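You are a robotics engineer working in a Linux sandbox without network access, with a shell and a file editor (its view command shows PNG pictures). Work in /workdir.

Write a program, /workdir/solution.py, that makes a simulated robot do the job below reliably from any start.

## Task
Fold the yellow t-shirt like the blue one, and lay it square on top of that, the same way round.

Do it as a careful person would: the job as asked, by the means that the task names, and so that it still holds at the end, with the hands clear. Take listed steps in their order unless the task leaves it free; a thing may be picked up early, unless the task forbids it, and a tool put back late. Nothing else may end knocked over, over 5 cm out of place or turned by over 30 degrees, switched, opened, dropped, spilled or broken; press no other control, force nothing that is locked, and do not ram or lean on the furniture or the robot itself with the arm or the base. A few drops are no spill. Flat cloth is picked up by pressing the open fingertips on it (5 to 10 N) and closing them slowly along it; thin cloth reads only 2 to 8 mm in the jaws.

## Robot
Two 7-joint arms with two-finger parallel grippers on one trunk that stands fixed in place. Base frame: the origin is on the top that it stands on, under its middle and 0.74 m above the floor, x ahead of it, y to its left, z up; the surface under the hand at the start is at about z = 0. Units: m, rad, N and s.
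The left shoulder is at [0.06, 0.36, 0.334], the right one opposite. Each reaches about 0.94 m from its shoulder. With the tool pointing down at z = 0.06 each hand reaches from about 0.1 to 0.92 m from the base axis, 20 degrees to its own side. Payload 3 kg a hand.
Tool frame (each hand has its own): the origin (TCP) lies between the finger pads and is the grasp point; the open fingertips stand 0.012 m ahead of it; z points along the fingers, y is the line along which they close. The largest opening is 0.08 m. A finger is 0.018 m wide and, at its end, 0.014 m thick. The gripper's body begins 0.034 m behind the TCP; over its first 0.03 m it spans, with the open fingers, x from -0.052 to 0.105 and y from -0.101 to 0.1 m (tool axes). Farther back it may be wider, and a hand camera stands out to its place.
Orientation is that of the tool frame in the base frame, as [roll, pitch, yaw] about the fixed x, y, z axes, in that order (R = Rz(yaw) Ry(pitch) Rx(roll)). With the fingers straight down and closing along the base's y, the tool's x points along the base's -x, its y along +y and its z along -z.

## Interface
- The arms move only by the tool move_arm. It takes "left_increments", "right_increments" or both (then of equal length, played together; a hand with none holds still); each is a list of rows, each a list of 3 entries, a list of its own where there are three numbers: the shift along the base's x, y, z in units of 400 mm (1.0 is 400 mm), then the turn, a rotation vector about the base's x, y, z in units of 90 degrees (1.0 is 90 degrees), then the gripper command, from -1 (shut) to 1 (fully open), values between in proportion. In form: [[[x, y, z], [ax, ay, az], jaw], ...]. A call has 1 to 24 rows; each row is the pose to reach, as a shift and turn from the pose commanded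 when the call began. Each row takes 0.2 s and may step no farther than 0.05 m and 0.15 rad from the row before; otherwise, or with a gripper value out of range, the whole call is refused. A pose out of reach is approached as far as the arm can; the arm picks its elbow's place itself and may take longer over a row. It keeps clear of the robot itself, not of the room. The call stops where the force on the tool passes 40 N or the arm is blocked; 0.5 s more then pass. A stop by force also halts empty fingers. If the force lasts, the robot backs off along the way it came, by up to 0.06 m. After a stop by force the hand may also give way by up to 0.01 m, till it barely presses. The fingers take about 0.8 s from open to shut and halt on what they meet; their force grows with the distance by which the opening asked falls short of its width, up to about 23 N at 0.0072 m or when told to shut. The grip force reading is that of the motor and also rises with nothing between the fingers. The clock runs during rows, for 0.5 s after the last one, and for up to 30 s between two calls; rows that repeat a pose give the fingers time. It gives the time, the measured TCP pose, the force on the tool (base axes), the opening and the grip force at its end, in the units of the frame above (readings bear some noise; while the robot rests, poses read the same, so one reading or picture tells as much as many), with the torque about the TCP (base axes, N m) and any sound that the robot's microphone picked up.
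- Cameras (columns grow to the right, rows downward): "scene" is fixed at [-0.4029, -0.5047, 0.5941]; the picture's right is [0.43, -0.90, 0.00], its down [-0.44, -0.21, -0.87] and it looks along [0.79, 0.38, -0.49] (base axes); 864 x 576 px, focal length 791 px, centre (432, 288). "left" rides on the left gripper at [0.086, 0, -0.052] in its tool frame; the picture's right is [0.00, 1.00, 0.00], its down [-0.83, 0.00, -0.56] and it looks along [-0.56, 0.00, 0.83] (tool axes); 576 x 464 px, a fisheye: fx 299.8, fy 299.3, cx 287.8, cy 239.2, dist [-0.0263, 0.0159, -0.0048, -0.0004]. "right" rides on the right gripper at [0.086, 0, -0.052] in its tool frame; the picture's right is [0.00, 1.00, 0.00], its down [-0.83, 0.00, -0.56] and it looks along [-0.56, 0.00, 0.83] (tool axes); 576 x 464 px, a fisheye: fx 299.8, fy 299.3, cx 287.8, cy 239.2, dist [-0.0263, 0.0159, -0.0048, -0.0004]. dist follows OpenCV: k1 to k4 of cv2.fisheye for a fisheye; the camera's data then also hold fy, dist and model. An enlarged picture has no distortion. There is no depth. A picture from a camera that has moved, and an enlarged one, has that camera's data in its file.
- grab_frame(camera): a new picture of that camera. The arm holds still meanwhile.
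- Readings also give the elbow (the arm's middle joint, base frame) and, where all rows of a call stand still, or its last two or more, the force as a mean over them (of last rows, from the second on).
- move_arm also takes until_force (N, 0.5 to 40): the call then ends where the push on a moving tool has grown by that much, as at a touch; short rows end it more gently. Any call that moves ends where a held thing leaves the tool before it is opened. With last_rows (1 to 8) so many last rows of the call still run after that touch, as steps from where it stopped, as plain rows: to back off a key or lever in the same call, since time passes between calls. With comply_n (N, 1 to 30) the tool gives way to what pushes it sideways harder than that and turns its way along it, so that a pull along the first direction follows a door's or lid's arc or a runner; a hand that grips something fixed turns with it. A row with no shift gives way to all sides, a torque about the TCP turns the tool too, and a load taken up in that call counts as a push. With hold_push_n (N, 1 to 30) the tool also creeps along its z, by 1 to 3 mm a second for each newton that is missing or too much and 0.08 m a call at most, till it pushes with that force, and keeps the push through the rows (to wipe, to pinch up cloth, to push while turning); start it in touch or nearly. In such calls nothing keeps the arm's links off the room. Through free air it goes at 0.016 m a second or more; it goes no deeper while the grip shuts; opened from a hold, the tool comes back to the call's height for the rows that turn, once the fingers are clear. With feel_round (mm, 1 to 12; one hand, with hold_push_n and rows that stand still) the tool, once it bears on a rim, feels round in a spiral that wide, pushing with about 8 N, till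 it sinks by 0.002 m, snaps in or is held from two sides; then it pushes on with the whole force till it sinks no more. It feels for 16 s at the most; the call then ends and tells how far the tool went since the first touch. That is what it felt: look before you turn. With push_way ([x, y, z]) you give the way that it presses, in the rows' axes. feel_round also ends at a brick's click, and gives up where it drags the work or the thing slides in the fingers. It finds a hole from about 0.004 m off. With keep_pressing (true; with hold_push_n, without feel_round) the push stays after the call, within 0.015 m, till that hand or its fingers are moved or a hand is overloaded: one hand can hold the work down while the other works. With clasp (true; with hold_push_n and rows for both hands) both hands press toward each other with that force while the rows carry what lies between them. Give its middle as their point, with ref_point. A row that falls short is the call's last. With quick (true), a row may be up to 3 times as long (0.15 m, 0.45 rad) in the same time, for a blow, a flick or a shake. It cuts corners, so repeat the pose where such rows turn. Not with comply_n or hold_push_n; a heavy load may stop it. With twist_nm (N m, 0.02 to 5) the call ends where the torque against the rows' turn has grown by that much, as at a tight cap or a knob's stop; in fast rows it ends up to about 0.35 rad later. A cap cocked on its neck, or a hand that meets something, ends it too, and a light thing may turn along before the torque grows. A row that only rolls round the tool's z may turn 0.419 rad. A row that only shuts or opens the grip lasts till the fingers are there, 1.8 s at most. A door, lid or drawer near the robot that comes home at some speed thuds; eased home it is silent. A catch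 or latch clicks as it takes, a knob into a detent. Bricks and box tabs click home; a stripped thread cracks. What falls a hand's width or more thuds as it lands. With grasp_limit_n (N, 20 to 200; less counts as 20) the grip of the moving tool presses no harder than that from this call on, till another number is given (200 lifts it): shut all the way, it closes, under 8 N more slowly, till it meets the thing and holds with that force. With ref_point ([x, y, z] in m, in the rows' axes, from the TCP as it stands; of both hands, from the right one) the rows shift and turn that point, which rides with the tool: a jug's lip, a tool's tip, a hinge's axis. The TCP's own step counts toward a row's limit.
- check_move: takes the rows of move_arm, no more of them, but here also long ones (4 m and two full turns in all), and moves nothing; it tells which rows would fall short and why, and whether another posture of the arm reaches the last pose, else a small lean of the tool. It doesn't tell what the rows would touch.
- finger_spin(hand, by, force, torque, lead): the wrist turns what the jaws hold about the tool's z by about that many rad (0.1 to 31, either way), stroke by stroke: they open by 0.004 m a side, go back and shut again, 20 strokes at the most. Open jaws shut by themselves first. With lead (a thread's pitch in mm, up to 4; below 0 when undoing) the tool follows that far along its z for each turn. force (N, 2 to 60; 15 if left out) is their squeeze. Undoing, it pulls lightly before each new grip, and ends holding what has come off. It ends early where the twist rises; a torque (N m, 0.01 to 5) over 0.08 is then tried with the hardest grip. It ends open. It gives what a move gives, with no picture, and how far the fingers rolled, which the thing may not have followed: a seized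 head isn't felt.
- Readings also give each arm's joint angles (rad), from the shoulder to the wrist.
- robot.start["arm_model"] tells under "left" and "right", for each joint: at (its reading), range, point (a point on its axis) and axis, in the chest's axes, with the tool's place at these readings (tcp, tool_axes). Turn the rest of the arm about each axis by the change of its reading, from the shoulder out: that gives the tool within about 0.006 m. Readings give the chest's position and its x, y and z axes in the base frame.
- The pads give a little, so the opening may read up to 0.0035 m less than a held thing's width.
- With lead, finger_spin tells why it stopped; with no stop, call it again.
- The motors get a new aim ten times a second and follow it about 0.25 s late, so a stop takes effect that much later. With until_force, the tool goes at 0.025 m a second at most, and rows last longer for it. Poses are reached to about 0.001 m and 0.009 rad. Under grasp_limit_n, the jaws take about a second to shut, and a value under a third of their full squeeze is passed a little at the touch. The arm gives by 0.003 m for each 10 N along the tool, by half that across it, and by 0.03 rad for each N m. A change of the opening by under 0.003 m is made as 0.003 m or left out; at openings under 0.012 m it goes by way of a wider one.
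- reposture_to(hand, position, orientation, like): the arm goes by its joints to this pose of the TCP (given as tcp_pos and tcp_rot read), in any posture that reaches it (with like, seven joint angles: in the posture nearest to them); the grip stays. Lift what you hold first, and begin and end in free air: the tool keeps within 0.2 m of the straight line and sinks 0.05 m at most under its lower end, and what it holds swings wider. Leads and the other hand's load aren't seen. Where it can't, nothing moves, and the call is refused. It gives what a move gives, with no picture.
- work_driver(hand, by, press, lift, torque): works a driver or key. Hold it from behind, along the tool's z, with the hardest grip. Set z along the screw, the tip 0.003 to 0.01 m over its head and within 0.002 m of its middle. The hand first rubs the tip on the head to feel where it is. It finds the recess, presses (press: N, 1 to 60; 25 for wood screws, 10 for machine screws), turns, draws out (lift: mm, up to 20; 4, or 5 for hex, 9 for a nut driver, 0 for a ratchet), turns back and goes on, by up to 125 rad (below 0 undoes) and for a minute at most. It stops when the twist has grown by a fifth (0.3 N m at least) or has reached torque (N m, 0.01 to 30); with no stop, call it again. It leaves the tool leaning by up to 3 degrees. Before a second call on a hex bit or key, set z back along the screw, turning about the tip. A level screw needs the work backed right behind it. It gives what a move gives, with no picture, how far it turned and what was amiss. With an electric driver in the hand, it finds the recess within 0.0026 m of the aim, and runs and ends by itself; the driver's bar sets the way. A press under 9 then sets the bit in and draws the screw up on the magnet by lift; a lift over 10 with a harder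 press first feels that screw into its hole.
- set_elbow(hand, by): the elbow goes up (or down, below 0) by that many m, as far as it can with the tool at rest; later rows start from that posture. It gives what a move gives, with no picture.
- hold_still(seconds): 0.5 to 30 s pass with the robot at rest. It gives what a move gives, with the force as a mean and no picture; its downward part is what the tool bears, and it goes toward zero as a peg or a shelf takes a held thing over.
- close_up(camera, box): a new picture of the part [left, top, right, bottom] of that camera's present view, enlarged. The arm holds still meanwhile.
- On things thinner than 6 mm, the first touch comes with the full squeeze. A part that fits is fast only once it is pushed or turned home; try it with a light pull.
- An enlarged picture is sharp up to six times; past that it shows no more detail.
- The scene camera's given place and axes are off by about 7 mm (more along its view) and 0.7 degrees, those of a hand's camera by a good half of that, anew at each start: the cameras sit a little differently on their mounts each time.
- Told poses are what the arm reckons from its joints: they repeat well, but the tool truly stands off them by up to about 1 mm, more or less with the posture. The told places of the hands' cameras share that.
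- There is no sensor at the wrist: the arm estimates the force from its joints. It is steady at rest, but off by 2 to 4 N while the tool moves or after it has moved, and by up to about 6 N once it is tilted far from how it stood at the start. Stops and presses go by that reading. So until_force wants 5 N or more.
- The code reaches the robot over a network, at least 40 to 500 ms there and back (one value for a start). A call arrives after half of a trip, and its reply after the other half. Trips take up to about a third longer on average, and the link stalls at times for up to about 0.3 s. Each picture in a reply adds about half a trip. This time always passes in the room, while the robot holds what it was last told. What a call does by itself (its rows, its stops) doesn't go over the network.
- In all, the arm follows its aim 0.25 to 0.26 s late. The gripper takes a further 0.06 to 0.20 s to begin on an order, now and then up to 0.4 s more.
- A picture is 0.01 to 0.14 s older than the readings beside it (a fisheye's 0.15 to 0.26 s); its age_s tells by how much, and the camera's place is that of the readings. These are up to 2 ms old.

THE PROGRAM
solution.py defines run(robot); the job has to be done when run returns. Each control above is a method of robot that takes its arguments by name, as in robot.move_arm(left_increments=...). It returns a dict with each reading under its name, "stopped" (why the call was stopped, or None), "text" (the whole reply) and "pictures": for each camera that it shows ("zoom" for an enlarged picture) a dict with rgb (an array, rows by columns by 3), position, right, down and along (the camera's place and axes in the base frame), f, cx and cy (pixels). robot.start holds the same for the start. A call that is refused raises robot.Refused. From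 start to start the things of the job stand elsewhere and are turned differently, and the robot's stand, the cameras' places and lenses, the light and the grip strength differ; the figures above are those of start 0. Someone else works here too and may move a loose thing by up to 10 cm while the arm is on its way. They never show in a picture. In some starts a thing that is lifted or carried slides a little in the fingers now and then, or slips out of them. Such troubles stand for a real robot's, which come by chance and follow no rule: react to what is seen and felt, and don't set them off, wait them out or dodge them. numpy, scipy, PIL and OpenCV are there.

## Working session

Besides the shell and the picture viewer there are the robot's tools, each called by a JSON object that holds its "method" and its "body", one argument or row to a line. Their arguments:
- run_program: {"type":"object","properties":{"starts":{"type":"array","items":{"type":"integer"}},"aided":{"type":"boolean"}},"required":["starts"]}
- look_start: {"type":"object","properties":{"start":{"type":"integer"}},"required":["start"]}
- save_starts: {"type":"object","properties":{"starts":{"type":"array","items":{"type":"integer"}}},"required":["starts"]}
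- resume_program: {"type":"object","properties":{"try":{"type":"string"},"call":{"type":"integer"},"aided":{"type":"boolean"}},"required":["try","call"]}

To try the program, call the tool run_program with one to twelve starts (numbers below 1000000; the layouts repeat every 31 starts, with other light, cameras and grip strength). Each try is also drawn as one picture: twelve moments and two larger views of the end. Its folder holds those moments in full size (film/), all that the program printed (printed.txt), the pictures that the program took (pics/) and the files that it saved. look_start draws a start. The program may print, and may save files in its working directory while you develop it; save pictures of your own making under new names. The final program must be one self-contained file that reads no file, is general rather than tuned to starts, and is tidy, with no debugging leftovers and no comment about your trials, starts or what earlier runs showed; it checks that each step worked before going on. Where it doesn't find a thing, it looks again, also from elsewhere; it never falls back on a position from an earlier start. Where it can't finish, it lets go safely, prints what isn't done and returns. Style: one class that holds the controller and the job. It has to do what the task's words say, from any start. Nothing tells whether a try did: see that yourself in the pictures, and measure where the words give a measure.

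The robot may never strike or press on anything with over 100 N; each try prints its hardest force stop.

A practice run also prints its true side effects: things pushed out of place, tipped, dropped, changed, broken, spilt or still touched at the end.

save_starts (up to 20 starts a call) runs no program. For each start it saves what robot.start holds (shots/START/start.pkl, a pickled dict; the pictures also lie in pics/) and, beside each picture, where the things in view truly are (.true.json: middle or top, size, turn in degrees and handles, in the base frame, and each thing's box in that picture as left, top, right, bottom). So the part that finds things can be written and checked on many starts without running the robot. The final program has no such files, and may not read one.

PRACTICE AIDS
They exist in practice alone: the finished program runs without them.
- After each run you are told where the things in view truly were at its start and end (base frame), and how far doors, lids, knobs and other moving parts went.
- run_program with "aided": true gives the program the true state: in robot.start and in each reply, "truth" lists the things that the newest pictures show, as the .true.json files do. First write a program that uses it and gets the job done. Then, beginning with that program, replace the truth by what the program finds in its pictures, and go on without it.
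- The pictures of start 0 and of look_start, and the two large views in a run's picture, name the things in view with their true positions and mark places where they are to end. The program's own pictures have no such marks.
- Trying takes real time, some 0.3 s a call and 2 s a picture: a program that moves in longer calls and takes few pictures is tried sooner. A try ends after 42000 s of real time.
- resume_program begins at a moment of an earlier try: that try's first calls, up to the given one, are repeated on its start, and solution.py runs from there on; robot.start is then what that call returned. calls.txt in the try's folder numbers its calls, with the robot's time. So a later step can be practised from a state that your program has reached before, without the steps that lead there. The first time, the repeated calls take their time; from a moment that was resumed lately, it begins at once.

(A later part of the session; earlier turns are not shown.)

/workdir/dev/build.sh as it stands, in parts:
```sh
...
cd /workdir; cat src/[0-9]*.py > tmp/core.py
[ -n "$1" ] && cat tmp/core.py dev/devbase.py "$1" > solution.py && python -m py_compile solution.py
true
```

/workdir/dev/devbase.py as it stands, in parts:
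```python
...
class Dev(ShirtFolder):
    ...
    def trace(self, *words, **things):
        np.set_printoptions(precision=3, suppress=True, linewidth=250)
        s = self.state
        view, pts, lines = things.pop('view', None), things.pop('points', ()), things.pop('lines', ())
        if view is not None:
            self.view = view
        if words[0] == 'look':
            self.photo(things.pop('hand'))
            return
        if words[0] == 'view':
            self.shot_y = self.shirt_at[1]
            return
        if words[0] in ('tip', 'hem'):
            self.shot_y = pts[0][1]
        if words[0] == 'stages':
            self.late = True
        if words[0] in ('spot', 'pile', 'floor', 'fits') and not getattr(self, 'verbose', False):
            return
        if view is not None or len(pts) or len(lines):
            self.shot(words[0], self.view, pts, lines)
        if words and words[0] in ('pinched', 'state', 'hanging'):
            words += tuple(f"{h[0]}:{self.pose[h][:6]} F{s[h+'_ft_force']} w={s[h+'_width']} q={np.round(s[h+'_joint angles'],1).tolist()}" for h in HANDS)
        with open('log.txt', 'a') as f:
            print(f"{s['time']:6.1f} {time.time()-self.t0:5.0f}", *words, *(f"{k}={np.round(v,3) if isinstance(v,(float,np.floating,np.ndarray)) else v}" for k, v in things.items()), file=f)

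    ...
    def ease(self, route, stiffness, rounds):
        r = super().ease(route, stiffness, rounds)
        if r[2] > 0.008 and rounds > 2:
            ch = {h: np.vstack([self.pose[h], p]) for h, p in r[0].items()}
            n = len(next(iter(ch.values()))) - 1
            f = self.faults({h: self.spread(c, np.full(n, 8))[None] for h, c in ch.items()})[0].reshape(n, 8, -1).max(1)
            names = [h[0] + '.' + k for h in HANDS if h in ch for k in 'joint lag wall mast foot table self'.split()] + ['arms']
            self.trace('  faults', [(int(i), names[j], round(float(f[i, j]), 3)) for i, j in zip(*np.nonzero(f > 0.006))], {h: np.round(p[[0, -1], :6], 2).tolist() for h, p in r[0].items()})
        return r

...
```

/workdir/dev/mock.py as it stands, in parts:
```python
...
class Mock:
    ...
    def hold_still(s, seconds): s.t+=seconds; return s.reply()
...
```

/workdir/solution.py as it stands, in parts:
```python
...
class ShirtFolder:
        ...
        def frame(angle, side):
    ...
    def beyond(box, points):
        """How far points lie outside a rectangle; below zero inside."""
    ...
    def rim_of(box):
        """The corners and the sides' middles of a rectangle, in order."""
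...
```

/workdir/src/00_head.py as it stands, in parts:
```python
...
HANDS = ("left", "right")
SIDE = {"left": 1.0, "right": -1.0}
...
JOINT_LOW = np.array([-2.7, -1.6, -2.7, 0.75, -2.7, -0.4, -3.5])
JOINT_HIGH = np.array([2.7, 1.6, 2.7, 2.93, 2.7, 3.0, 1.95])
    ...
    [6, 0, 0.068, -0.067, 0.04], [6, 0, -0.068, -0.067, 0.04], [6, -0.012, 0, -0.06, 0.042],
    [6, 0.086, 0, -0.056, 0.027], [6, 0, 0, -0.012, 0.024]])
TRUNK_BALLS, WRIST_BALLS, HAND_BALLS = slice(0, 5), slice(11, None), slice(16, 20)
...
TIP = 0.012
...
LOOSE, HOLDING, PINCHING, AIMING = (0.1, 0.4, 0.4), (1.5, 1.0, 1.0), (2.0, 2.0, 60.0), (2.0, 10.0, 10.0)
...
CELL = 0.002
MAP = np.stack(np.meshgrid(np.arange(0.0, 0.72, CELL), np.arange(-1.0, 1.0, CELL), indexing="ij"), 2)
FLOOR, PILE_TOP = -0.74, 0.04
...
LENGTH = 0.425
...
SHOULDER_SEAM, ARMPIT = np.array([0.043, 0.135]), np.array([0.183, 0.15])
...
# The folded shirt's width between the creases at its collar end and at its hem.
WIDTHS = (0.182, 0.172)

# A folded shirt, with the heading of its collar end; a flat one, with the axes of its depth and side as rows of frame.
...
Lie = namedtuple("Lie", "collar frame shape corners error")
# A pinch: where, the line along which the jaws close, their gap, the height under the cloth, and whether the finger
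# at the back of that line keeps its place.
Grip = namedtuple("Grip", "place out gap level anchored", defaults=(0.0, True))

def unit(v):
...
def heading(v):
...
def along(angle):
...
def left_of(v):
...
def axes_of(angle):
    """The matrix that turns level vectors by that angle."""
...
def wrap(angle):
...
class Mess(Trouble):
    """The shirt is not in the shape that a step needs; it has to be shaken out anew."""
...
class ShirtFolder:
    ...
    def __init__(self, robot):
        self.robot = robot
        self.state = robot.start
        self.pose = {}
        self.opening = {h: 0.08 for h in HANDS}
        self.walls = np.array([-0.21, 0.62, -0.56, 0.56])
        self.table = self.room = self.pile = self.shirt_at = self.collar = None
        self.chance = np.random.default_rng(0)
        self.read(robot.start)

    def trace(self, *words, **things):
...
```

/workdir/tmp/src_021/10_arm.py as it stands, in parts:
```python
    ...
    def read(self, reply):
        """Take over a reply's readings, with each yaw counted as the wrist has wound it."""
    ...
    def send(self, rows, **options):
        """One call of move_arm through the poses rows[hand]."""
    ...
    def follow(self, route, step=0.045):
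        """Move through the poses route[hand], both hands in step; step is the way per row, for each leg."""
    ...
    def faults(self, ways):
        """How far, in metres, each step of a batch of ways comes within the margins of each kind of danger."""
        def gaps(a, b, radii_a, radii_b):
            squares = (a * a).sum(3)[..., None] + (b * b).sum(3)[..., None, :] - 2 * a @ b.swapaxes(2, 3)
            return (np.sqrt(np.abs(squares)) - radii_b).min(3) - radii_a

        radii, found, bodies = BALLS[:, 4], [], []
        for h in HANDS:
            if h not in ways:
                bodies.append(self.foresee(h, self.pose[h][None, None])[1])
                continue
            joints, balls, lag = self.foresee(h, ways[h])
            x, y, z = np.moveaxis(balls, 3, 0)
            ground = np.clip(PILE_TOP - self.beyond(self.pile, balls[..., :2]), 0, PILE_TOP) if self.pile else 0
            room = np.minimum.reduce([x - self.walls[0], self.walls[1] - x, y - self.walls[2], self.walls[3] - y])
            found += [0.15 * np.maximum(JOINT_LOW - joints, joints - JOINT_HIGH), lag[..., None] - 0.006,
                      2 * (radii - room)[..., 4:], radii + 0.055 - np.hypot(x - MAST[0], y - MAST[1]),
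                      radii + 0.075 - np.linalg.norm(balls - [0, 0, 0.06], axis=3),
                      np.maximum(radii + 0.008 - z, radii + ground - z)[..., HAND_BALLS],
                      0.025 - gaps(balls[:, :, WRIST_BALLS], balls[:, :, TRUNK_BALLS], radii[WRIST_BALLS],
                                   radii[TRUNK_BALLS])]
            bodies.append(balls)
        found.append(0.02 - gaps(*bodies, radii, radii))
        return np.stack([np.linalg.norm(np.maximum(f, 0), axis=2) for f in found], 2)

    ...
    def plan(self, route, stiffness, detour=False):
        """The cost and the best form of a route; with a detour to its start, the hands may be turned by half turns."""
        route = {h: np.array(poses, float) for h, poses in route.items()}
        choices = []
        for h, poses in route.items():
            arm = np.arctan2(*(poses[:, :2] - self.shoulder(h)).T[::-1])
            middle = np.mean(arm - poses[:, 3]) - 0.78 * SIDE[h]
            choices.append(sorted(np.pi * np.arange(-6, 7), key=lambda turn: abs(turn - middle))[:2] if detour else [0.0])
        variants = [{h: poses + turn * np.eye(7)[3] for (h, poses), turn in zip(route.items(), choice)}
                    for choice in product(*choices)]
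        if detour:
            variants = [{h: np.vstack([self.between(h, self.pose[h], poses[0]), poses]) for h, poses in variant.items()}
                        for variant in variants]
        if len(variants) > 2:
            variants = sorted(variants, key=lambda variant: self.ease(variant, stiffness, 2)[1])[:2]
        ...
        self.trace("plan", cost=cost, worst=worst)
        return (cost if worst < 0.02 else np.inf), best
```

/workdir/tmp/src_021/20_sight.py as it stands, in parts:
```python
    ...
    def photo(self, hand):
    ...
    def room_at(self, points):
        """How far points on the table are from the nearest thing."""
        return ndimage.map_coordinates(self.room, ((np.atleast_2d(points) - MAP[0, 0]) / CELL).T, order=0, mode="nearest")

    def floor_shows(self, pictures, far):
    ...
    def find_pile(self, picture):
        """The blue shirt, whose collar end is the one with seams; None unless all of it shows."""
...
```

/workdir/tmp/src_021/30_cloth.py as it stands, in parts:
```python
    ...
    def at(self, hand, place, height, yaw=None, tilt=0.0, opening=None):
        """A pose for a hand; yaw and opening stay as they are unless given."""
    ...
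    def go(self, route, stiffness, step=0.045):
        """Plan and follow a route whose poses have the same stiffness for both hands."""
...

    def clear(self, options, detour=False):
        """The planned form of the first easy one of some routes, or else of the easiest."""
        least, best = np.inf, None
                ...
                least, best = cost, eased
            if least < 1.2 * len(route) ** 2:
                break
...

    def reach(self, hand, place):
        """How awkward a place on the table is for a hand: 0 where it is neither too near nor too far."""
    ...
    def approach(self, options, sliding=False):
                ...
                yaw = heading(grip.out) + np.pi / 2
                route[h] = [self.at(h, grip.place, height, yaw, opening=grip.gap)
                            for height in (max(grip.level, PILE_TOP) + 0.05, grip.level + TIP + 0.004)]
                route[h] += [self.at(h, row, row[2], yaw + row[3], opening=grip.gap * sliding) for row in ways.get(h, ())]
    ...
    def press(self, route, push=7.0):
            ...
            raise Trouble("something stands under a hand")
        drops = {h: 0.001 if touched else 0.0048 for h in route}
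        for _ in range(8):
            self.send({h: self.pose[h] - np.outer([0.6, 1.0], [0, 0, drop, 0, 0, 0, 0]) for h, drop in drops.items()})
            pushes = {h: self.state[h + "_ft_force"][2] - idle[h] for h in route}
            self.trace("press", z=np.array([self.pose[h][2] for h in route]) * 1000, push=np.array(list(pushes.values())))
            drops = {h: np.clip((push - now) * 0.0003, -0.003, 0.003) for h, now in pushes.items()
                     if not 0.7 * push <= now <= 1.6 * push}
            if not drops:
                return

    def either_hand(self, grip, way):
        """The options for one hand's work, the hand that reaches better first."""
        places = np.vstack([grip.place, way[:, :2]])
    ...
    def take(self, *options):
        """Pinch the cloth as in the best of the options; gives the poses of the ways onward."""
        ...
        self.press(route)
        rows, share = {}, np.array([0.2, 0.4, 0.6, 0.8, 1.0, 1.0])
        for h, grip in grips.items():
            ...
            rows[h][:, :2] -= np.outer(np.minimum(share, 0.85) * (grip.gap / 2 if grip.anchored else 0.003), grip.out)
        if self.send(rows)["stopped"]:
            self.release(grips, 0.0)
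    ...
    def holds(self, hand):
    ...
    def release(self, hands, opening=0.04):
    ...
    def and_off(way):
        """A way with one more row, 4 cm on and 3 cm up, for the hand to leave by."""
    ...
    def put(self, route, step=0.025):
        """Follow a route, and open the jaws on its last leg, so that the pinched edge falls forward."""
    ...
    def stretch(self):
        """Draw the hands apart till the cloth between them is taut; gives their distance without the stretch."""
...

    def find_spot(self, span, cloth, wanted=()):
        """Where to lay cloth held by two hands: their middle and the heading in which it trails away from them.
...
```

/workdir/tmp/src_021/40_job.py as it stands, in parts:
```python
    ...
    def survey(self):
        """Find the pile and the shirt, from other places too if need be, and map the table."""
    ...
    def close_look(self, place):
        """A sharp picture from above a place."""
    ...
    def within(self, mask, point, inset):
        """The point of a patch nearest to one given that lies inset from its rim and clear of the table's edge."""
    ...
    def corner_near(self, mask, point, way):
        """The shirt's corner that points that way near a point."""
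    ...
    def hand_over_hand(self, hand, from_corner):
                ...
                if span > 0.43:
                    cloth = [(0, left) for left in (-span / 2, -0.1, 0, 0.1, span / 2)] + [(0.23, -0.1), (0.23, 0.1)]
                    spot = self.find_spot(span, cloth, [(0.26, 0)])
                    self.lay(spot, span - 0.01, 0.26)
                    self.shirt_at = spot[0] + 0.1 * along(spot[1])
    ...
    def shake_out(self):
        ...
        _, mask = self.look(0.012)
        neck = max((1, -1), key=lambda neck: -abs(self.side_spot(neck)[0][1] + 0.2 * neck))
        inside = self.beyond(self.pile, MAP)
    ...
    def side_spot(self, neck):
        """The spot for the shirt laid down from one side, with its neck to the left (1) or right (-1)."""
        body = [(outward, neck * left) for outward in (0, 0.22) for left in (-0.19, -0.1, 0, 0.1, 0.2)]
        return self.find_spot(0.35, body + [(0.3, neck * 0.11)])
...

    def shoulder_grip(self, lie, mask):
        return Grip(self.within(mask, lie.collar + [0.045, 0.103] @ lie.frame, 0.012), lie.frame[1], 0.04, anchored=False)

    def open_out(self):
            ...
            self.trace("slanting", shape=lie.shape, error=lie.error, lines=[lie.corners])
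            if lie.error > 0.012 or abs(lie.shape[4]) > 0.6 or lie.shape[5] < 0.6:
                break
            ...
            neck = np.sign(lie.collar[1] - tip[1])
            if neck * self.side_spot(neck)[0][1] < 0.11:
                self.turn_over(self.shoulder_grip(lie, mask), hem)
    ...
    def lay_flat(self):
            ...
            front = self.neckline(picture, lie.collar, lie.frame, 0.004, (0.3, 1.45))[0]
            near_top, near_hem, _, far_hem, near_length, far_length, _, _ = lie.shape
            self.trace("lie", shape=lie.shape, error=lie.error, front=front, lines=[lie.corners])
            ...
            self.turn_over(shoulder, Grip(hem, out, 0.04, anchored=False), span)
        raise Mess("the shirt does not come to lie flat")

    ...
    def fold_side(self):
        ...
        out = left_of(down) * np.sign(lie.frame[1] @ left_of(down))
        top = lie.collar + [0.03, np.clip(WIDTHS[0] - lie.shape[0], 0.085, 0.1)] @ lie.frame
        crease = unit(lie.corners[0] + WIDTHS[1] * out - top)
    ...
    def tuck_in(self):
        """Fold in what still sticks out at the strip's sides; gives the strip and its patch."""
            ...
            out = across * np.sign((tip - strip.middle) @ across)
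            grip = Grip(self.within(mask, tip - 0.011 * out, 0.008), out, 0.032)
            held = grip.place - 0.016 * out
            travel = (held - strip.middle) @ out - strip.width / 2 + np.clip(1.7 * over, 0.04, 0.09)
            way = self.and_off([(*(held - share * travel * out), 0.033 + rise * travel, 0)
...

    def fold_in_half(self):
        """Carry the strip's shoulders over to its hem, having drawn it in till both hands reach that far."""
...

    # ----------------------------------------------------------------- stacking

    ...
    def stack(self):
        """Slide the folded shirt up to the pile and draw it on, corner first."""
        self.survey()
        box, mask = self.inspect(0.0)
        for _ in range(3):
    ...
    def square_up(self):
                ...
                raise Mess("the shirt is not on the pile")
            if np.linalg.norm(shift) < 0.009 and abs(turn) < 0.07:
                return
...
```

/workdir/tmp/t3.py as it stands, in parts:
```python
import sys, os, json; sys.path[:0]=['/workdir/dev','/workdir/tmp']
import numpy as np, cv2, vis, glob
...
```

View /workdir/start0/pics/000_scene.png

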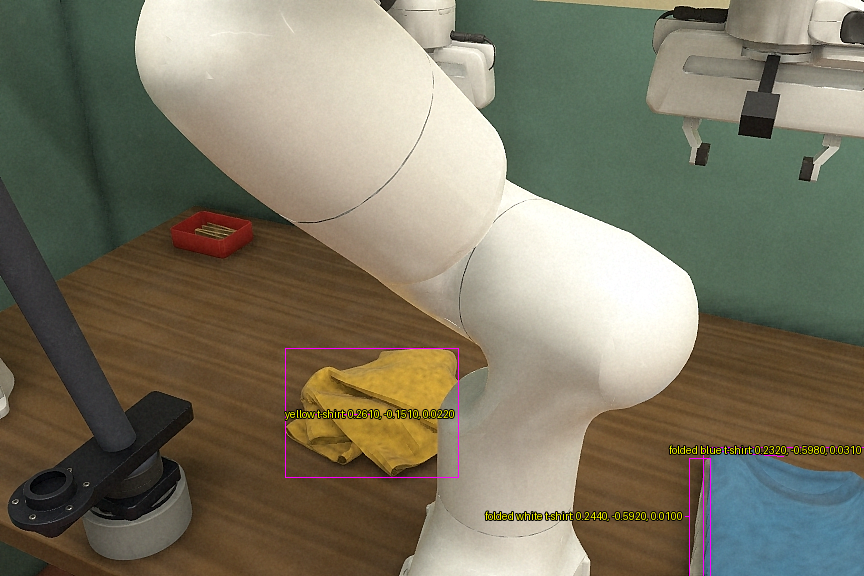

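```bash
cd /workdir; cp -r src tmp/src_022; cat > tmp/ed1.py <<'EOF'
import re
def sub(path, old, new):
    s = open(path).read()
    assert s.count(old) == 1, (path, old[:60], s.count(old))
    open(path, 'w').write(s.replace(old, new))
def between(path, start, end, new):
    s = open(path).read()
    i = s.index(start); j = s.index(end, i + 1) if end else len(s)
    open(path, 'w').write(s[:i] + new + s[j:])
EOF
cat > tmp/ed2.py <<'EOF'
from ed1 import *
H,A,S,C,J='src/00_head.py','src/10_arm.py','src/20_sight.py','src/30_cloth.py','src/40_job.py'
sub(H,'[6, 0.086, 0, -0.056, 0.027]','[6, 0.086, 0, -0.056, 0.033]')
sub(H,'''WIDTHS = (0.182, 0.172)
''','''WIDTHS = (0.196, 0.19)
# How far its collar's tips and its fold lie from its middle, and the length of cloth that the fold takes up.
COLLAR_END, FOLD_END, BEND = 0.113, 0.107, 0.015
''')
sub(H,'''# A pinch: where, the line along which the jaws close, their gap, the height under the cloth, and whether the finger
# at the back of that line keeps its place.
Grip = namedtuple("Grip", "place out gap level anchored", defaults=(0.0, True))''','''# A pinch: where, the line along which the jaws close, their gap, the height under the cloth, whether the finger at
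# the back of that line keeps its place, and the roll that sets the other finger lower.
Grip = namedtuple("Grip", "place out gap level anchored roll", defaults=(0.0, True, 0.0))''')
sub(H,'''        self.table = self.room = self.pile = self.shirt_at = self.collar = None
''','''        self.room = np.ones(MAP.shape[:2])
        self.table = self.pile = self.shirt_at = self.collar = None
''')
sub(S,'''        return ndimage.map_coordinates(self.room, ((np.atleast_2d(points) - MAP[0, 0]) / CELL).T, order=0, mode="nearest")
''','''        cells = np.moveaxis((np.atleast_2d(points) - MAP[0, 0]) / CELL, -1, 0)
        return ndimage.map_coordinates(self.room, cells, order=0, mode="nearest")
''')
sub(A,'''            ground = np.clip(PILE_TOP - self.beyond(self.pile, balls[..., :2]), 0, PILE_TOP) if self.pile else 0
''','''            ground = np.maximum(0, PILE_TOP - self.room_at(balls[..., :2]))
            ground += 0.025 * (self.room_at(ways[h][..., None, :2]) == 0)
            pressing = (ways[h][..., 2:3] < 0.07) & (ways[h][..., 6:] > 0)
''')
sub(A,'''            found += [0.15 * np.maximum(JOINT_LOW - joints, joints - JOINT_HIGH), lag[..., None] - 0.006,
''','''            found += [0.15 * np.maximum(JOINT_LOW - joints, joints - JOINT_HIGH), lag[..., None] - 0.006,
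                      0.02 * (0.25 - joints[..., 5:6]) * pressing,
''')
sub(A,'found.append(0.02 - gaps(*bodies, radii, radii))','found.append(1.5 * (0.025 - gaps(*bodies, radii, radii)))')
sub(A,'''        variants = [{h: poses + turn * np.eye(7)[3] for (h, poses), turn in zip(route.items(), choice)}
                    for choice in product(*choices)]''','''        variants = [{h: poses * [1, 1, 1, 1, np.cos(turn), np.cos(turn), 1] + turn * np.eye(7)[3]
                     for (h, poses), turn in zip(route.items(), choice)} for choice in product(*choices)]''')
sub('dev/devbase.py',"'joint lag wall mast foot table self'","'joint lag wrist wall mast foot table self'")

sub(C,'''    def clear(self, options, detour=False):
        """The planned form of the first easy one of some routes, or else of the easiest."""''','''    def clear(self, options, detour=False, easy=1.2):
        """The planned form of the first easy one of some routes, or else of the easiest."""''')
sub(C,'if least < 1.2 * len(route) ** 2:','if least < easy * len(route) ** 2:')
sub(C,'''                route[h] = [self.at(h, grip.place, height, yaw, opening=grip.gap)
''','''                route[h] = [np.array([*grip.place, height, yaw, 0.0, grip.roll, grip.gap])
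''')
between(C,'        drops = {h: 0.001 if touched','    def either_hand','''        drops = {h: 0.001 if touched else 0.0048 for h in route}
        for _ in range(6):
            stopped = self.send({h: self.pose[h] - np.outer([0.6, 1.0], drop * np.eye(7)[2])
                                 for h, drop in drops.items()})["stopped"]
            pushes = {h: self.state[h + "_ft_force"][2] - idle[h] for h in route}
            self.trace("press", z=np.array([self.pose[h][2] for h in route]) * 1000, push=np.array(list(pushes.values())))
            drops = {h: np.clip((push - now) * 0.0003, -0.003, 0.002) for h, now in pushes.items()
                     if not 0.6 * push <= now <= 1.7 * push}
            if stopped or not drops:
                return

''')
between(C,'        rows, share = {}, np.array','        if self.send(rows)["stopped"]','''        rows, steps = {}, int(max(grip.gap for grip in grips.values()) / 0.009)
        for h, grip in grips.items():
            rows[h] = np.tile(self.pose[h], (steps + 2, 1))
            rows[h][:, 6] = np.r_[np.linspace(grip.gap, 0.0125, steps + 1)[1:], 0, 0]
            shares = np.minimum(1 - rows[h][:, 6] / grip.gap, 0.85)
            rows[h][:, :2] -= np.outer(shares * (grip.gap / 2 if grip.anchored else 0.003), grip.out)
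''')
between(C,'    def find_spot',None,'''    def find_spot(self, span, trail, cloth, wanted):
        """Where to lay cloth held by two hands: their middle and the heading in which it trails away from them.

        cloth lists its points as distance outward and to the left, and how far each may lie past the table's edge;
        wanted lists those that both hands should reach."""
        x, y, angle = (g.ravel() for g in np.meshgrid(np.arange(0.15, 0.4, 0.01), np.arange(-0.6, 0.6, 0.01),
                                                      np.arange(-0.3, 0.31, 0.05)))
        out = along(angle).T

        def place(outward, left):
            return np.column_stack([x, y]) + outward * out + left * left_of(out)

        cost = 0.04 * angle ** 2 + 0.01 * np.abs(y) - 0.1 * np.minimum(x, 0.3)
        far, right, left = self.table
        for outward, aside, overhang in cloth:
            points = place(outward, aside)
            cost += np.maximum(0, 0.035 - self.room_at(points))
            cost += np.maximum(0, points[:, 0] - min(far + overhang, self.walls[1] - 0.05))
        for h in HANDS:
            end, start = (place(outward, SIDE[h] * span / 2) for outward in (0.02, trail))
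            near, wide = (np.linalg.norm(points - self.shoulder(h), axis=1) for points in (end, start))
            cost += 0.3 * self.reach(h, end) + np.maximum(0, 0.25 - near) + 0.5 * np.maximum(0, wide - 0.74)
            cost += np.maximum(0, start[:, 0] - self.walls[1] + 0.06)
            cost += 2 * np.maximum(0, np.maximum(end[:, 1] - left, right - end[:, 1]) + 0.09)
            cost += sum(0.4 * self.reach(h, place(*point)) for point in wanted)
        best = np.argmin(cost)
        self.trace("spot", x=x[best], y=y[best], angle=angle[best], cost=cost[best])
        return np.array([x[best], y[best]]), angle[best]

    def laying(self, spot, span, depth, turn):
        """The hands' way, as rows of x, y, z, turn, that hangs cloth free and trails it onto the table at a spot."""
        way = {}
        for h in HANDS:
            end = spot[0] + axes_of(spot[1]) @ [0, SIDE[h] * span / 2]
            first = min(depth + 0.04, (self.walls[1] - 0.06 - end[0]) / np.cos(spot[1]))
            stations = [(first - 0.02, depth + 0.07), (first, depth + 0.015), (0.85 * first, 0.8 * depth), (0.05, 0.04),
                        (0.02, 0.018)]
            way[h] = [(*(end + outward * along(spot[1])), height, turn) for outward, height in stations]
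        return way

    def onward(self, way):
        """The route for a way whose turns count from the hands' present yaws."""
        return {h: [self.at(h, row, row[2], self.pose[h][3] + row[3]) for row in rows] for h, rows in way.items()}

    def lay(self, spot, span, depth):
        """Lay down what the two hands hold, and let go."""
        turn = wrap(spot[1] + np.pi / 2 - heading(self.pose["left"][:2] - self.pose["right"][:2]))
        route = self.onward(self.laying(spot, span, depth, turn))
        route = self.clear([(route, [stiffness] * 5) for stiffness in (HOLDING, LOOSE)])
        self.follow({h: poses[:1] for h, poses in route.items()}, 0.04)
        self.trace("hanging")
        self.follow({h: poses[1:] for h, poses in route.items()}, 0.03)
        self.release(route)
''')

sub(J,'''                    cloth = [(0, left) for left in (-span / 2, -0.1, 0, 0.1, span / 2)] + [(0.23, -0.1), (0.23, 0.1)]
                    spot = self.find_spot(span, cloth, [(0.26, 0)])
''','''                    cloth = [(0, left, 0) for left in np.linspace(-span, span, 5) / 2]
                    spot = self.find_spot(span, 0.29, cloth + [(0.23, -0.1, -0.03), (0.23, 0.1, -0.03)], [(0.26, 0)])
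''')
between(J,'        body = [(outward, neck','    def shoulder_grip','''        cloth = [(outward, neck * left, -0.03) for outward in (0, 0.245) for left in (-0.197, -0.09, 0.02, 0.12, 0.22)]
        return self.find_spot(0.37, 0.335, cloth + [(0.335, neck * 0.118, 0.03)], [(0.015, neck * 0.19)])

    def turn_over(self, shoulder, hem):
        """Lift the shirt by a shoulder and the hem on that side, and trail it down with that side nearest."""
        neck = np.sign(shoulder.place[1] - hem.place[1])
        grips = dict(zip(HANDS, (shoulder, hem)[::int(neck)]))
        spot = self.side_spot(neck)
        apart = grips["left"].place - grips["right"].place
        turn = wrap(spot[1] + np.pi / 2 - heading(apart))
        way = self.laying(spot, min(np.linalg.norm(apart), 0.34), 0.34, turn)
        for h in HANDS:
            way[h].insert(0, (*(0.6 * grips[h].place + 0.4 * np.array(way[h][0][:2])), 0.2, 0.4 * turn))
        self.follow({h: poses[:2] for h, poses in self.take((grips, way)).items()})
        span = self.stretch()
        if not 0.33 < span < 0.42:
            raise Mess("the hands do not hold one side of the shirt")
        self.lay(spot, span, 0.34)
        self.shirt_at = spot[0] + 0.13 * along(spot[1])

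''')
sub(J,'[0.045, 0.103] @ lie.frame','[0.05, 0.11] @ lie.frame')
sub(J,'if lie.error > 0.012 or abs(lie.shape[4]) > 0.6 or lie.shape[5] < 0.6:','if lie.error > 0.011:')
between(J,'            near_top, near_hem, _, far_hem','        raise Mess("the shirt does not come to lie flat")','''            near_top, near_hem, far_pit, far_hem, near_length, far_length, _, _ = lie.shape
            self.trace("lie", shape=lie.shape, error=lie.error, front=front, lines=[lie.corners])
            if lie.error > 0.016 or near_top + far_pit < 0.17:
                break
            clean = lie.error < 0.006 and min(near_length, far_length) > 0.385
            if clean and front < 0.5 and 0.075 < near_top < 0.112 and 0.2 < near_hem + far_hem < 0.27:
                return lie, mask
            shoulder, out = self.shoulder_grip(lie, mask), unit(lie.corners[1] - lie.corners[0])
            corner = self.corner_near(mask, lie.corners[1], out + lie.frame[0])
            hem = self.within(mask, corner - 0.048 * out - 0.014 * lie.frame[0], 0.011)
            self.trace("grips", points=[shoulder.place, hem])
            self.turn_over(shoulder, Grip(hem, out, 0.04, anchored=False))
''')
sub(J,'np.clip(WIDTHS[0] - lie.shape[0], 0.085, 0.1)','np.clip(WIDTHS[0] - lie.shape[0], 0.097, 0.11)')
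sub(J,'''            grip = Grip(self.within(mask, tip - 0.011 * out, 0.008), out, 0.032)
            held = grip.place - 0.016 * out
''','''            grip = Grip(self.within(mask, tip - 0.007 * out, 0.006), out, 0.026)
            held = grip.place - 0.013 * out
''')
between(J,'    def fold_in_half','    # ----------------------------------------------------------------- stacking','''    def lift_strip(self):
        """Pinch the strip's shoulders and hang it up with its front toward the pile's fold.

        Gives its lengths from the pinches to the collar's tips and to the hem."""
        strip, mask = self.tuck_in()
        axes = axes_of(strip.heading)
        depth, side = (MAP[mask] @ axes).T
        hem, collar = np.percentile(depth, [1, 99.8])
        lines = np.percentile(side[np.abs(depth - collar + 0.06) < 0.015], [1, 99]) + [0.014, -0.014]
        ends = np.array([depth[np.abs(side - line) < 0.006].max() for line in lines])
        inner = ends.min() - 0.025
        start, end = axes @ [inner, lines.mean()], np.array([0.4, np.clip(self.pile.middle[1], -0.08, 0.08)])
        turn = wrap(self.pile.heading + np.pi - strip.heading)
        stations = ((0, 0.1, 0), (0.25, 0.42, 0), (0.5, 0.49, turn / 3), (0.75, 0.5, turn / 1.5), (1, 0.5, turn))
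        grips, way = {}, {}
        for h, line, gap in zip(HANDS[::int(np.sign(np.cos(self.pile.heading)))], lines, ends - inner + 0.008):
            grips[h] = Grip(axes @ [inner + gap / 2, line], axes[:, 0], gap, 0.002, roll=0.1)
            way[h] = [(*(start + share * (end - start) + axes_of(strip.heading + angle) @ [0, line - lines.mean()]),
                       height, angle) for share, height, angle in stations]
        self.trace("half", length=collar - hem, top=collar - inner, ends=collar - ends, span=np.ptp(lines), points=[g.place for g in grips.values()])
        self.follow(self.take((grips, way)), 0.035)
        self.trace("film")
        if not all(self.holds(h) for h in HANDS):
            raise Mess("a shoulder slipped from the fingers")
        return collar - inner, inner - hem

    def fold_places(self):
        """Middles and levels for the fold, best first: on the pile, a little off it for an arm's sake, on the table."""
        away = unit(self.pile.middle - self.shoulder(HANDS[int(self.pile.middle[1] < 0)]))
        middles = np.column_stack([np.full(25, 0.38), np.linspace(-0.24, 0.24, 25)])
        rooms = [self.room_at(self.rim_of(self.pile._replace(middle=middle))).min() for middle in middles]
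        free = middles[np.argmax(np.minimum(rooms, 0.06) - 0.05 * np.abs(middles[:, 1] - 0.2 * self.pile.middle[1]))]
        return [(self.pile.middle + shift * away, PILE_TOP + 0.002) for shift in (0.0, 0.012, 0.03)] + [(free, 0.0)]

    def fold_in_half(self):
        """Trail the hanging strip down hem first and double it back, on the pile if both hands reach that."""
        self.pile = self.find_pile(self.close_look(self.pile.middle)) or self.pile
        above, below = self.lift_strip()
        top = COLLAR_END + FOLD_END - above
        hem = 2 * top + BEND - below
        stations = [(hem, below + 0.05), (hem, below + 0.005), (hem + 0.05, below - 0.03), (top + 0.02, top + 0.01),
                    (top - 0.05, 0.85 * top), (0.06, 0.085), (0.015, 0.035), (0.0, 0.018)]
        axes = axes_of(self.pile.heading)
        half = np.linalg.norm(self.pose["left"][:2] - self.pose["right"][:2]) / 2 * np.sign(axes[0, 0])
        options = []
        for middle, level in self.fold_places():
            way = {h: self.and_off([(*(middle + axes @ [COLLAR_END - above - back, SIDE[h] * half]), level + TIP + height, 0)
                                    for back, height in stations]) for h in HANDS}
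            options.append((self.onward(way), [HOLDING] * 9))
        route = self.clear(options, easy=5.0)
        self.shirt_at = np.mean([poses[-2, :2] for poses in route.values()], 0) - (COLLAR_END - above) * axes[:, 0]
        self.collar = self.pile.heading
        self.trace("folding", off=self.shirt_at - self.pile.middle, pile=np.hstack(self.pile), end=np.array([p[-2, 4:6] for p in route.values()]).ravel())
        self.follow({h: poses[:1] for h, poses in route.items()}, 0.03)
        self.robot.hold_still(seconds=0.5)
        self.trace("film")
        self.follow({h: poses[1:4] for h, poses in route.items()}, 0.022)
        self.trace("film")
        self.put({h: poses[4:] for h, poses in route.items()}, 0.022)

''')
sub(J,'''        """Slide the folded shirt up to the pile and draw it on, corner first."""
        self.survey()
''','''        """Slide the folded shirt up to the pile and draw it on, corner first, unless it lies there."""
        if self.beyond(self.pile, self.shirt_at) < 0:
            return
        self.survey()
''')
sub(J,'if np.linalg.norm(shift) < 0.009 and abs(turn) < 0.07:','if np.linalg.norm(shift) < 0.014 and abs(turn) < 0.08:')
EOF
PYTHONPATH=tmp python tmp/ed2.py && python - <<'EOF'
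import sys; sys.path.insert(0,'/workdir/tmp')
from ed1 import *
sub('/workdir/dev/devbase.py',"""        if words[0] == 'view':
""","""        if words[0] == 'film':
            for c in HANDS + ('scene',):
                self.photo(c)
            words = ('state', 'film')
        if words[0] == 'view':
""")
sub('/workdir/dev/devbase.py',"if words[0] == 'stages':","if words[0] in ('stages', 'folding'):")
EOF
dev/build.sh dev/e12.py
cat > tmp/t1.py <<'EOF'
import sys, os; sys.path[:0]=['/workdir/dev','/workdir']
import numpy as np
import solution as so; from mock import Mock
from solution import *
np.set_printoptions(precision=2,suppress=True,linewidth=200)
for n in range(31):
    d=f'/workdir/tmp/dry_start{n}'; os.makedirs(d,exist_ok=True); os.chdir(d)
    x=Dev(Mock(n)); x.shot=lambda *a,**k:None; x.survey()
    span=.48
    cloth = [(0, left, 0) for left in np.linspace(-span, span, 5) / 2]
    mid,ang = x.find_spot(span, 0.29, cloth + [(0.23, -0.1, -0.03), (0.23, 0.1, -0.03)], [(0.26, 0)])
    out=f'{n:2d} far {x.table[0]:.2f} pile {x.pile.middle} diag {mid} {ang:5.2f}'
    for side in (1,-1):
        c=np.array([(LENGTH,ARMPIT[1]), (0.05,0.11), (.12,-.21)])
        fr=axes_of(ang-side*(np.pi/2+.85)).T*[[1],[side]]
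        c=c@fr; c+=mid-(c[0]+c[-1])/2
        h=HANDS[int(side<0)]; sp=x.side_spot(side)
        ne=sp[0]+axes_of(sp[1])@[0,side*.2]; he=sp[0]+axes_of(sp[1])@[0,-side*.2]
        out+=f' | n{side} ok {int(side*sp[0][1]<.11)} shr {np.linalg.norm(c[1]-x.shoulder(h)):.2f} {sp[0]} {sp[1]:5.2f} neck {ne} hem {he}'
    print(out)
EOF
python tmp/t1.py
```

```text
 0 far 0.65 pile [ 0.223 -0.6  ] diag [ 0.3  -0.22] -0.00 | n1 ok 1 shr 0.73 [ 0.26 -0.27]  0.05 neck [ 0.25 -0.07] hem [ 0.27 -0.47] | n-1 ok 1 shr 0.51 [0.26 0.04] -0.00 neck [ 0.26 -0.16] hem [0.26 0.24]
 1 far 0.52 pile [0.277 0.133] diag [ 0.24 -0.34]  0.25 | n1 ok 1 shr 0.73 [ 0.23 -0.32]  0.10 neck [ 0.21  -0.121] hem [ 0.25  -0.519] | n-1 ok 0 shr 0.44 [ 0.2  -0.34]  0.20 neck [ 0.24  -0.536] hem [ 0.16  -0.144]
 2 far 0.51 pile [0.299 0.301] diag [ 0.23 -0.35]  0.25 | n1 ok 1 shr 0.73 [ 0.21 -0.35]  0.10 neck [ 0.19  -0.151] hem [ 0.23  -0.549] | n-1 ok 1 shr 0.43 [ 0.22 -0.01]  0.05 neck [ 0.23 -0.21] hem [0.21 0.19]
 3 far 0.51 pile [0.336 0.116] diag [ 0.23 -0.35]  0.25 | n1 ok 1 shr 0.73 [ 0.22 -0.33]  0.10 neck [ 0.2   -0.131] hem [ 0.24  -0.529] | n-1 ok 0 shr 0.43 [ 0.21 -0.38] -0.00 neck [ 0.21 -0.58] hem [ 0.21 -0.18]
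 4 far 0.51 pile [0.299 0.245] diag [ 0.23 -0.35]  0.25 | n1 ok 1 shr 0.73 [ 0.22 -0.33]  0.10 neck [ 0.2   -0.131] hem [ 0.24  -0.529] | n-1 ok 0 shr 0.43 [ 0.2  -0.36]  0.05 neck [ 0.21 -0.56] hem [ 0.19 -0.16]
 5 far 0.51 pile [0.307 0.239] diag [ 0.23 -0.35]  0.25 | n1 ok 1 shr 0.73 [ 0.21 -0.35]  0.10 neck [ 0.19  -0.151] hem [ 0.23  -0.549] | n-1 ok 0 shr 0.43 [ 0.2  -0.37] -0.00 neck [ 0.2  -0.57] hem [ 0.2  -0.17]
 6 far 0.66 pile [ 0.207 -0.15 ] diag [0.25 0.33] -0.25 | n1 ok 0 shr 0.45 [0.23 0.2 ] -0.30 neck [0.289 0.391] hem [0.171 0.009] | n-1 ok 1 shr 0.73 [0.26 0.3 ] -0.00 neck [0.26 0.1 ] hem [0.26 0.5 ]
 7 far 0.51 pile [0.33  0.235] diag [ 0.23 -0.35]  0.25 | n1 ok 1 shr 0.73 [ 0.21 -0.35]  0.10 neck [ 0.19  -0.151] hem [ 0.23  -0.549] | n-1 ok 0 shr 0.43 [ 0.2  -0.37] -0.00 neck [ 0.2  -0.57] hem [ 0.2  -0.17]
 8 far 0.51 pile [0.26  0.117] diag [ 0.23 -0.35]  0.25 | n1 ok 1 shr 0.73 [ 0.22 -0.33]  0.10 neck [ 0.2   -0.131] hem [ 0.24  -0.529] | n-1 ok 0 shr 0.43 [ 0.2  -0.36]  0.05 neck [ 0.21 -0.56] hem [ 0.19 -0.16]
 9 far 0.51 pile [0.357 0.291] diag [ 0.23 -0.35]  0.25 | n1 ok 1 shr 0.73 [ 0.21 -0.35]  0.10 neck [ 0.19  -0.151] hem [ 0.23  -0.549] | n-1 ok 1 shr 0.43 [ 0.23 -0.02] -0.00 neck [ 0.23 -0.22] hem [0.23 0.18]
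10 far 0.66 pile [ 0.155 -0.591] diag [ 0.25 -0.33]  0.25 | n1 ok 1 shr 0.73 [ 0.26 -0.28]  0.05 neck [ 0.25 -0.08] hem [ 0.27 -0.48] | n-1 ok 1 shr 0.45 [0.26 0.05] -0.00 neck [ 0.26 -0.15] hem [0.26 0.25]
11 far 0.65 pile [ 0.293 -0.458] diag [0.3  0.09] -0.00 | n1 ok 1 shr 0.55 [ 0.26 -0.08]  0.05 neck [0.25 0.12] hem [ 0.27 -0.28] | n-1 ok 1 shr 0.65 [0.23 0.13] -0.30 neck [ 0.171 -0.061] hem [0.289 0.321]
12 far 0.66 pile [ 0.317 -0.505] diag [ 0.31 -0.07] -0.00 | n1 ok 1 shr 0.64 [ 0.26 -0.08]  0.05 neck [0.25 0.12] hem [ 0.27 -0.28] | n-1 ok 1 shr 0.57 [0.23 0.13] -0.30 neck [ 0.171 -0.061] hem [0.289 0.321]
13 far 0.66 pile [ 0.302 -0.22 ] diag [0.27 0.3 ] -0.20 | n1 ok 0 shr 0.48 [0.25 0.12] -0.20 neck [0.29  0.316] hem [ 0.21  -0.076] | n-1 ok 1 shr 0.73 [0.25 0.27] -0.15 neck [0.22  0.072] hem [0.28  0.468]
14 far 0.66 pile [ 0.279 -0.239] diag [0.27 0.3 ] -0.20 | n1 ok 1 shr 0.48 [0.25 0.1 ] -0.15 neck [0.28  0.298] hem [ 0.22  -0.098] | n-1 ok 1 shr 0.73 [0.26 0.3 ] -0.00 neck [0.26 0.1 ] hem [0.26 0.5 ]
15 far 0.52 pile [0.292 0.211] diag [ 0.24 -0.34]  0.25 | n1 ok 1 shr 0.73 [ 0.22 -0.33]  0.10 neck [ 0.2   -0.131] hem [ 0.24  -0.529] | n-1 ok 0 shr 0.44 [ 0.21 -0.38] -0.00 neck [ 0.21 -0.58] hem [ 0.21 -0.18]
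16 far 0.51 pile [0.321 0.323] diag [ 0.23 -0.35]  0.25 | n1 ok 1 shr 0.73 [ 0.22 -0.33]  0.10 neck [ 0.2   -0.131] hem [ 0.24  -0.529] | n-1 ok 1 shr 0.43 [ 0.22 -0.01]  0.05 neck [ 0.23 -0.21] hem [0.21 0.19]
17 far 0.51 pile [0.316 0.308] diag [ 0.23 -0.35]  0.25 | n1 ok 1 shr 0.73 [ 0.22 -0.33]  0.10 neck [ 0.2   -0.131] hem [ 0.24  -0.529] | n-1 ok 1 shr 0.43 [ 0.22 -0.02]  0.10 neck [ 0.24  -0.219] hem [0.2   0.179]
18 far 0.51 pile [0.346 0.227] diag [ 0.23 -0.35]  0.25 | n1 ok 1 shr 0.73 [ 0.22 -0.33]  0.10 neck [ 0.2   -0.131] hem [ 0.24  -0.529] | n-1 ok 0 shr 0.43 [ 0.21 -0.38] -0.00 neck [ 0.21 -0.58] hem [ 0.21 -0.18]
19 far 0.60 pile [ 0.193 -0.15 ] diag [0.2  0.37] -0.25 | n1 ok 0 shr 0.40 [0.21 0.37] -0.00 neck [0.21 0.57] hem [0.21 0.17] | n-1 ok 1 shr 0.73 [0.21 0.36] -0.00 neck [0.21 0.16] hem [0.21 0.56]
20 far 0.66 pile [ 0.254 -0.5  ] diag [0.3  0.24] -0.05 | n1 ok 1 shr 0.51 [ 0.23 -0.13]  0.30 neck [0.171 0.061] hem [ 0.289 -0.321] | n-1 ok 1 shr 0.74 [0.26 0.08] -0.05 neck [ 0.25 -0.12] hem [0.27 0.28]
21 far 0.51 pile [0.217 0.157] diag [ 0.23 -0.35]  0.25 | n1 ok 1 shr 0.73 [ 0.22 -0.33]  0.10 neck [ 0.2   -0.131] hem [ 0.24  -0.529] | n-1 ok 0 shr 0.43 [ 0.21 -0.38] -0.00 neck [ 0.21 -0.58] hem [ 0.21 -0.18]
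22 far 0.51 pile [0.278 0.235] diag [ 0.23 -0.35]  0.25 | n1 ok 1 shr 0.73 [ 0.21 -0.35]  0.10 neck [ 0.19  -0.151] hem [ 0.23  -0.549] | n-1 ok 0 shr 0.43 [ 0.2  -0.37] -0.00 neck [ 0.2  -0.57] hem [ 0.2  -0.17]
23 far 0.51 pile [0.247 0.168] diag [ 0.23 -0.35]  0.25 | n1 ok 1 shr 0.73 [ 0.22 -0.33]  0.10 neck [ 0.2   -0.131] hem [ 0.24  -0.529] | n-1 ok 0 shr 0.43 [ 0.2  -0.36]  0.05 neck [ 0.21 -0.56] hem [ 0.19 -0.16]
24 far 0.52 pile [0.305 0.183] diag [ 0.24 -0.34]  0.25 | n1 ok 1 shr 0.73 [ 0.22 -0.33]  0.10 neck [ 0.2   -0.131] hem [ 0.24  -0.529] | n-1 ok 0 shr 0.44 [ 0.21 -0.38] -0.00 neck [ 0.21 -0.58] hem [ 0.21 -0.18]
25 far 0.47 pile [0.221 0.167] diag [ 0.19 -0.37]  0.25 | n1 ok 1 shr 0.73 [ 0.18 -0.37]  0.10 neck [ 0.16  -0.171] hem [ 0.2   -0.569] | n-1 ok 0 shr 0.39 [ 0.17 -0.39] -0.05 neck [ 0.16 -0.59] hem [ 0.18 -0.19]
26 far 0.66 pile [ 0.315 -0.33 ] diag [0.26 0.31] -0.25 | n1 ok 1 shr 0.47 [ 0.26 -0.01] -0.05 neck [0.27 0.19] hem [ 0.25 -0.21] | n-1 ok 1 shr 0.72 [0.26 0.08] -0.05 neck [ 0.25 -0.12] hem [0.27 0.28]
27 far 0.51 pile [0.277 0.176] diag [ 0.23 -0.35]  0.25 | n1 ok 1 shr 0.73 [ 0.22 -0.33]  0.10 neck [ 0.2   -0.131] hem [ 0.24  -0.529] | n-1 ok 0 shr 0.43 [ 0.21 -0.38] -0.00 neck [ 0.21 -0.58] hem [ 0.21 -0.18]
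28 far 0.66 pile [ 0.283 -0.539] diag [ 0.31 -0.07] -0.00 | n1 ok 1 shr 0.64 [ 0.26 -0.08]  0.05 neck [0.25 0.12] hem [ 0.27 -0.28] | n-1 ok 1 shr 0.57 [0.26 0.04] -0.00 neck [ 0.26 -0.16] hem [0.26 0.24]
29 far 0.51 pile [0.232 0.071] diag [ 0.23 -0.35]  0.25 | n1 ok 1 shr 0.73 [ 0.22 -0.33]  0.10 neck [ 0.2   -0.131] hem [ 0.24  -0.529] | n-1 ok 0 shr 0.43 [ 0.21 -0.38] -0.00 neck [ 0.21 -0.58] hem [ 0.21 -0.18]
30 far 0.51 pile [0.355 0.297] diag [ 0.23 -0.35]  0.25 | n1 ok 1 shr 0.73 [ 0.22 -0.33]  0.10 neck [ 0.2   -0.131] hem [ 0.24  -0.529] | n-1 ok 1 shr 0.43 [ 0.23 -0.01] -0.00 neck [ 0.23 -0.21] hem [0.23 0.19]
```

```bash
cd /workdir; cat > tmp/ed3.py <<'EOF'
from ed1 import *
H,A,S,C,J='src/00_head.py','src/10_arm.py','src/20_sight.py','src/30_cloth.py','src/40_job.py'
sub(C,'return np.array([x[best], y[best]]), angle[best]','return Spot(np.array([x[best], y[best]]), angle[best], cost[best])')
sub(H,'''# A pinch: where''','''# Where cloth is laid: the middle of the hands that lay it, the heading in which it trails, and how awkward that is.
Spot = namedtuple("Spot", "middle heading cost")
# A pinch: where''')
import re
for p in (C,J):
    s=open(p).read().replace('spot[0]','spot.middle').replace('spot[1]','spot.heading'); open(p,'w').write(s)
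sub(J,'neck = max((1, -1), key=lambda neck: -abs(self.side_spot(neck)[0][1] + 0.2 * neck))','neck = min((1, -1), key=lambda neck: self.side_spot(neck).cost)')
sub(J,'if neck * self.side_spot(neck)[0][1] < 0.11:','if self.side_spot(neck).cost < self.side_spot(-neck).cost + 0.02:')
EOF
PYTHONPATH=tmp python tmp/ed3.py; dev/build.sh dev/e12.py; sed -i 's/mid,ang = x.find_spot/mid,ang,_ = x.find_spot/; s/ok {int(side\*sp\[0\]\[1\]<.11)}/c {sp[2]:.3f}/; s/ shr {np.linalg.norm(c\[1\]-x.shoulder(h)):.2f}//; s/ neck {ne} hem {he}//' tmp/t1.py; python tmp/t1.py
```

```text
 0 far 0.65 pile [ 0.223 -0.6  ] diag [ 0.3  -0.22] -0.00 | n1 c 0.016 [ 0.26 -0.27]  0.05 | n-1 c 0.020 [0.26 0.04] -0.00
 1 far 0.52 pile [0.277 0.133] diag [ 0.24 -0.34]  0.25 | n1 c 0.027 [ 0.23 -0.32]  0.10 | n-1 c 0.095 [ 0.2  -0.34]  0.20
 2 far 0.51 pile [0.299 0.301] diag [ 0.23 -0.35]  0.25 | n1 c 0.038 [ 0.21 -0.35]  0.10 | n-1 c 0.082 [ 0.22 -0.01]  0.05
 3 far 0.51 pile [0.336 0.116] diag [ 0.23 -0.35]  0.25 | n1 c 0.031 [ 0.22 -0.33]  0.10 | n-1 c 0.101 [ 0.21 -0.38] -0.00
 4 far 0.51 pile [0.299 0.245] diag [ 0.23 -0.35]  0.25 | n1 c 0.035 [ 0.22 -0.33]  0.10 | n-1 c 0.102 [ 0.2  -0.36]  0.05
 5 far 0.51 pile [0.307 0.239] diag [ 0.23 -0.35]  0.25 | n1 c 0.038 [ 0.21 -0.35]  0.10 | n-1 c 0.104 [ 0.2  -0.37] -0.00
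 6 far 0.66 pile [ 0.207 -0.15 ] diag [0.25 0.33] -0.25 | n1 c 0.059 [0.23 0.2 ] -0.30 | n-1 c 0.000 [0.26 0.3 ] -0.00
 7 far 0.51 pile [0.33  0.235] diag [ 0.23 -0.35]  0.25 | n1 c 0.038 [ 0.21 -0.35]  0.10 | n-1 c 0.104 [ 0.2  -0.37] -0.00
 8 far 0.51 pile [0.26  0.117] diag [ 0.23 -0.35]  0.25 | n1 c 0.035 [ 0.22 -0.33]  0.10 | n-1 c 0.102 [ 0.2  -0.36]  0.05
 9 far 0.51 pile [0.357 0.291] diag [ 0.23 -0.35]  0.25 | n1 c 0.038 [ 0.21 -0.35]  0.10 | n-1 c 0.092 [ 0.23 -0.02] -0.00
10 far 0.66 pile [ 0.155 -0.591] diag [ 0.25 -0.33]  0.25 | n1 c 0.009 [ 0.26 -0.28]  0.05 | n-1 c 0.012 [0.26 0.05] -0.00
11 far 0.65 pile [ 0.293 -0.458] diag [0.3  0.09] -0.00 | n1 c 0.015 [ 0.26 -0.08]  0.05 | n-1 c 0.018 [0.23 0.13] -0.30
12 far 0.66 pile [ 0.317 -0.505] diag [ 0.31 -0.07] -0.00 | n1 c 0.007 [ 0.26 -0.08]  0.05 | n-1 c 0.011 [0.23 0.13] -0.30
13 far 0.66 pile [ 0.302 -0.22 ] diag [0.27 0.3 ] -0.20 | n1 c 0.044 [0.25 0.12] -0.20 | n-1 c 0.006 [0.25 0.27] -0.15
14 far 0.66 pile [ 0.279 -0.239] diag [0.27 0.3 ] -0.20 | n1 c 0.042 [0.25 0.1 ] -0.15 | n-1 c 0.000 [0.26 0.3 ] -0.00
15 far 0.52 pile [0.292 0.211] diag [ 0.24 -0.34]  0.25 | n1 c 0.030 [ 0.22 -0.33]  0.10 | n-1 c 0.098 [ 0.21 -0.38] -0.00
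16 far 0.51 pile [0.321 0.323] diag [ 0.23 -0.35]  0.25 | n1 c 0.035 [ 0.22 -0.33]  0.10 | n-1 c 0.080 [ 0.22 -0.01]  0.05
17 far 0.51 pile [0.316 0.308] diag [ 0.23 -0.35]  0.25 | n1 c 0.035 [ 0.22 -0.33]  0.10 | n-1 c 0.089 [ 0.22 -0.02]  0.10
18 far 0.51 pile [0.346 0.227] diag [ 0.23 -0.35]  0.25 | n1 c 0.030 [ 0.22 -0.33]  0.10 | n-1 c 0.099 [ 0.21 -0.38] -0.00
19 far 0.60 pile [ 0.193 -0.15 ] diag [0.2  0.37] -0.25 | n1 c 0.100 [0.21 0.37] -0.00 | n-1 c 0.040 [0.21 0.36] -0.00
20 far 0.66 pile [ 0.254 -0.5  ] diag [0.3  0.24] -0.05 | n1 c 0.010 [ 0.23 -0.13]  0.30 | n-1 c 0.007 [0.26 0.08] -0.05
21 far 0.51 pile [0.217 0.157] diag [ 0.23 -0.35]  0.25 | n1 c 0.031 [ 0.22 -0.33]  0.10 | n-1 c 0.101 [ 0.21 -0.38] -0.00
22 far 0.51 pile [0.278 0.235] diag [ 0.23 -0.35]  0.25 | n1 c 0.038 [ 0.21 -0.35]  0.10 | n-1 c 0.104 [ 0.2  -0.37] -0.00
23 far 0.51 pile [0.247 0.168] diag [ 0.23 -0.35]  0.25 | n1 c 0.035 [ 0.22 -0.33]  0.10 | n-1 c 0.102 [ 0.2  -0.36]  0.05
24 far 0.52 pile [0.305 0.183] diag [ 0.24 -0.34]  0.25 | n1 c 0.030 [ 0.22 -0.33]  0.10 | n-1 c 0.098 [ 0.21 -0.38] -0.00
25 far 0.47 pile [0.221 0.167] diag [ 0.19 -0.37]  0.25 | n1 c 0.081 [ 0.18 -0.37]  0.10 | n-1 c 0.128 [ 0.17 -0.39] -0.05
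26 far 0.66 pile [ 0.315 -0.33 ] diag [0.26 0.31] -0.25 | n1 c 0.024 [ 0.26 -0.01] -0.05 | n-1 c 0.007 [0.26 0.08] -0.05
27 far 0.51 pile [0.277 0.176] diag [ 0.23 -0.35]  0.25 | n1 c 0.031 [ 0.22 -0.33]  0.10 | n-1 c 0.101 [ 0.21 -0.38] -0.00
28 far 0.66 pile [ 0.283 -0.539] diag [ 0.31 -0.07] -0.00 | n1 c 0.009 [ 0.26 -0.08]  0.05 | n-1 c 0.014 [0.26 0.04] -0.00
29 far 0.51 pile [0.232 0.071] diag [ 0.23 -0.35]  0.25 | n1 c 0.031 [ 0.22 -0.33]  0.10 | n-1 c 0.101 [ 0.21 -0.38] -0.00
30 far 0.51 pile [0.355 0.297] diag [ 0.23 -0.35]  0.25 | n1 c 0.031 [ 0.22 -0.33]  0.10 | n-1 c 0.082 [ 0.23 -0.01] -0.00
```

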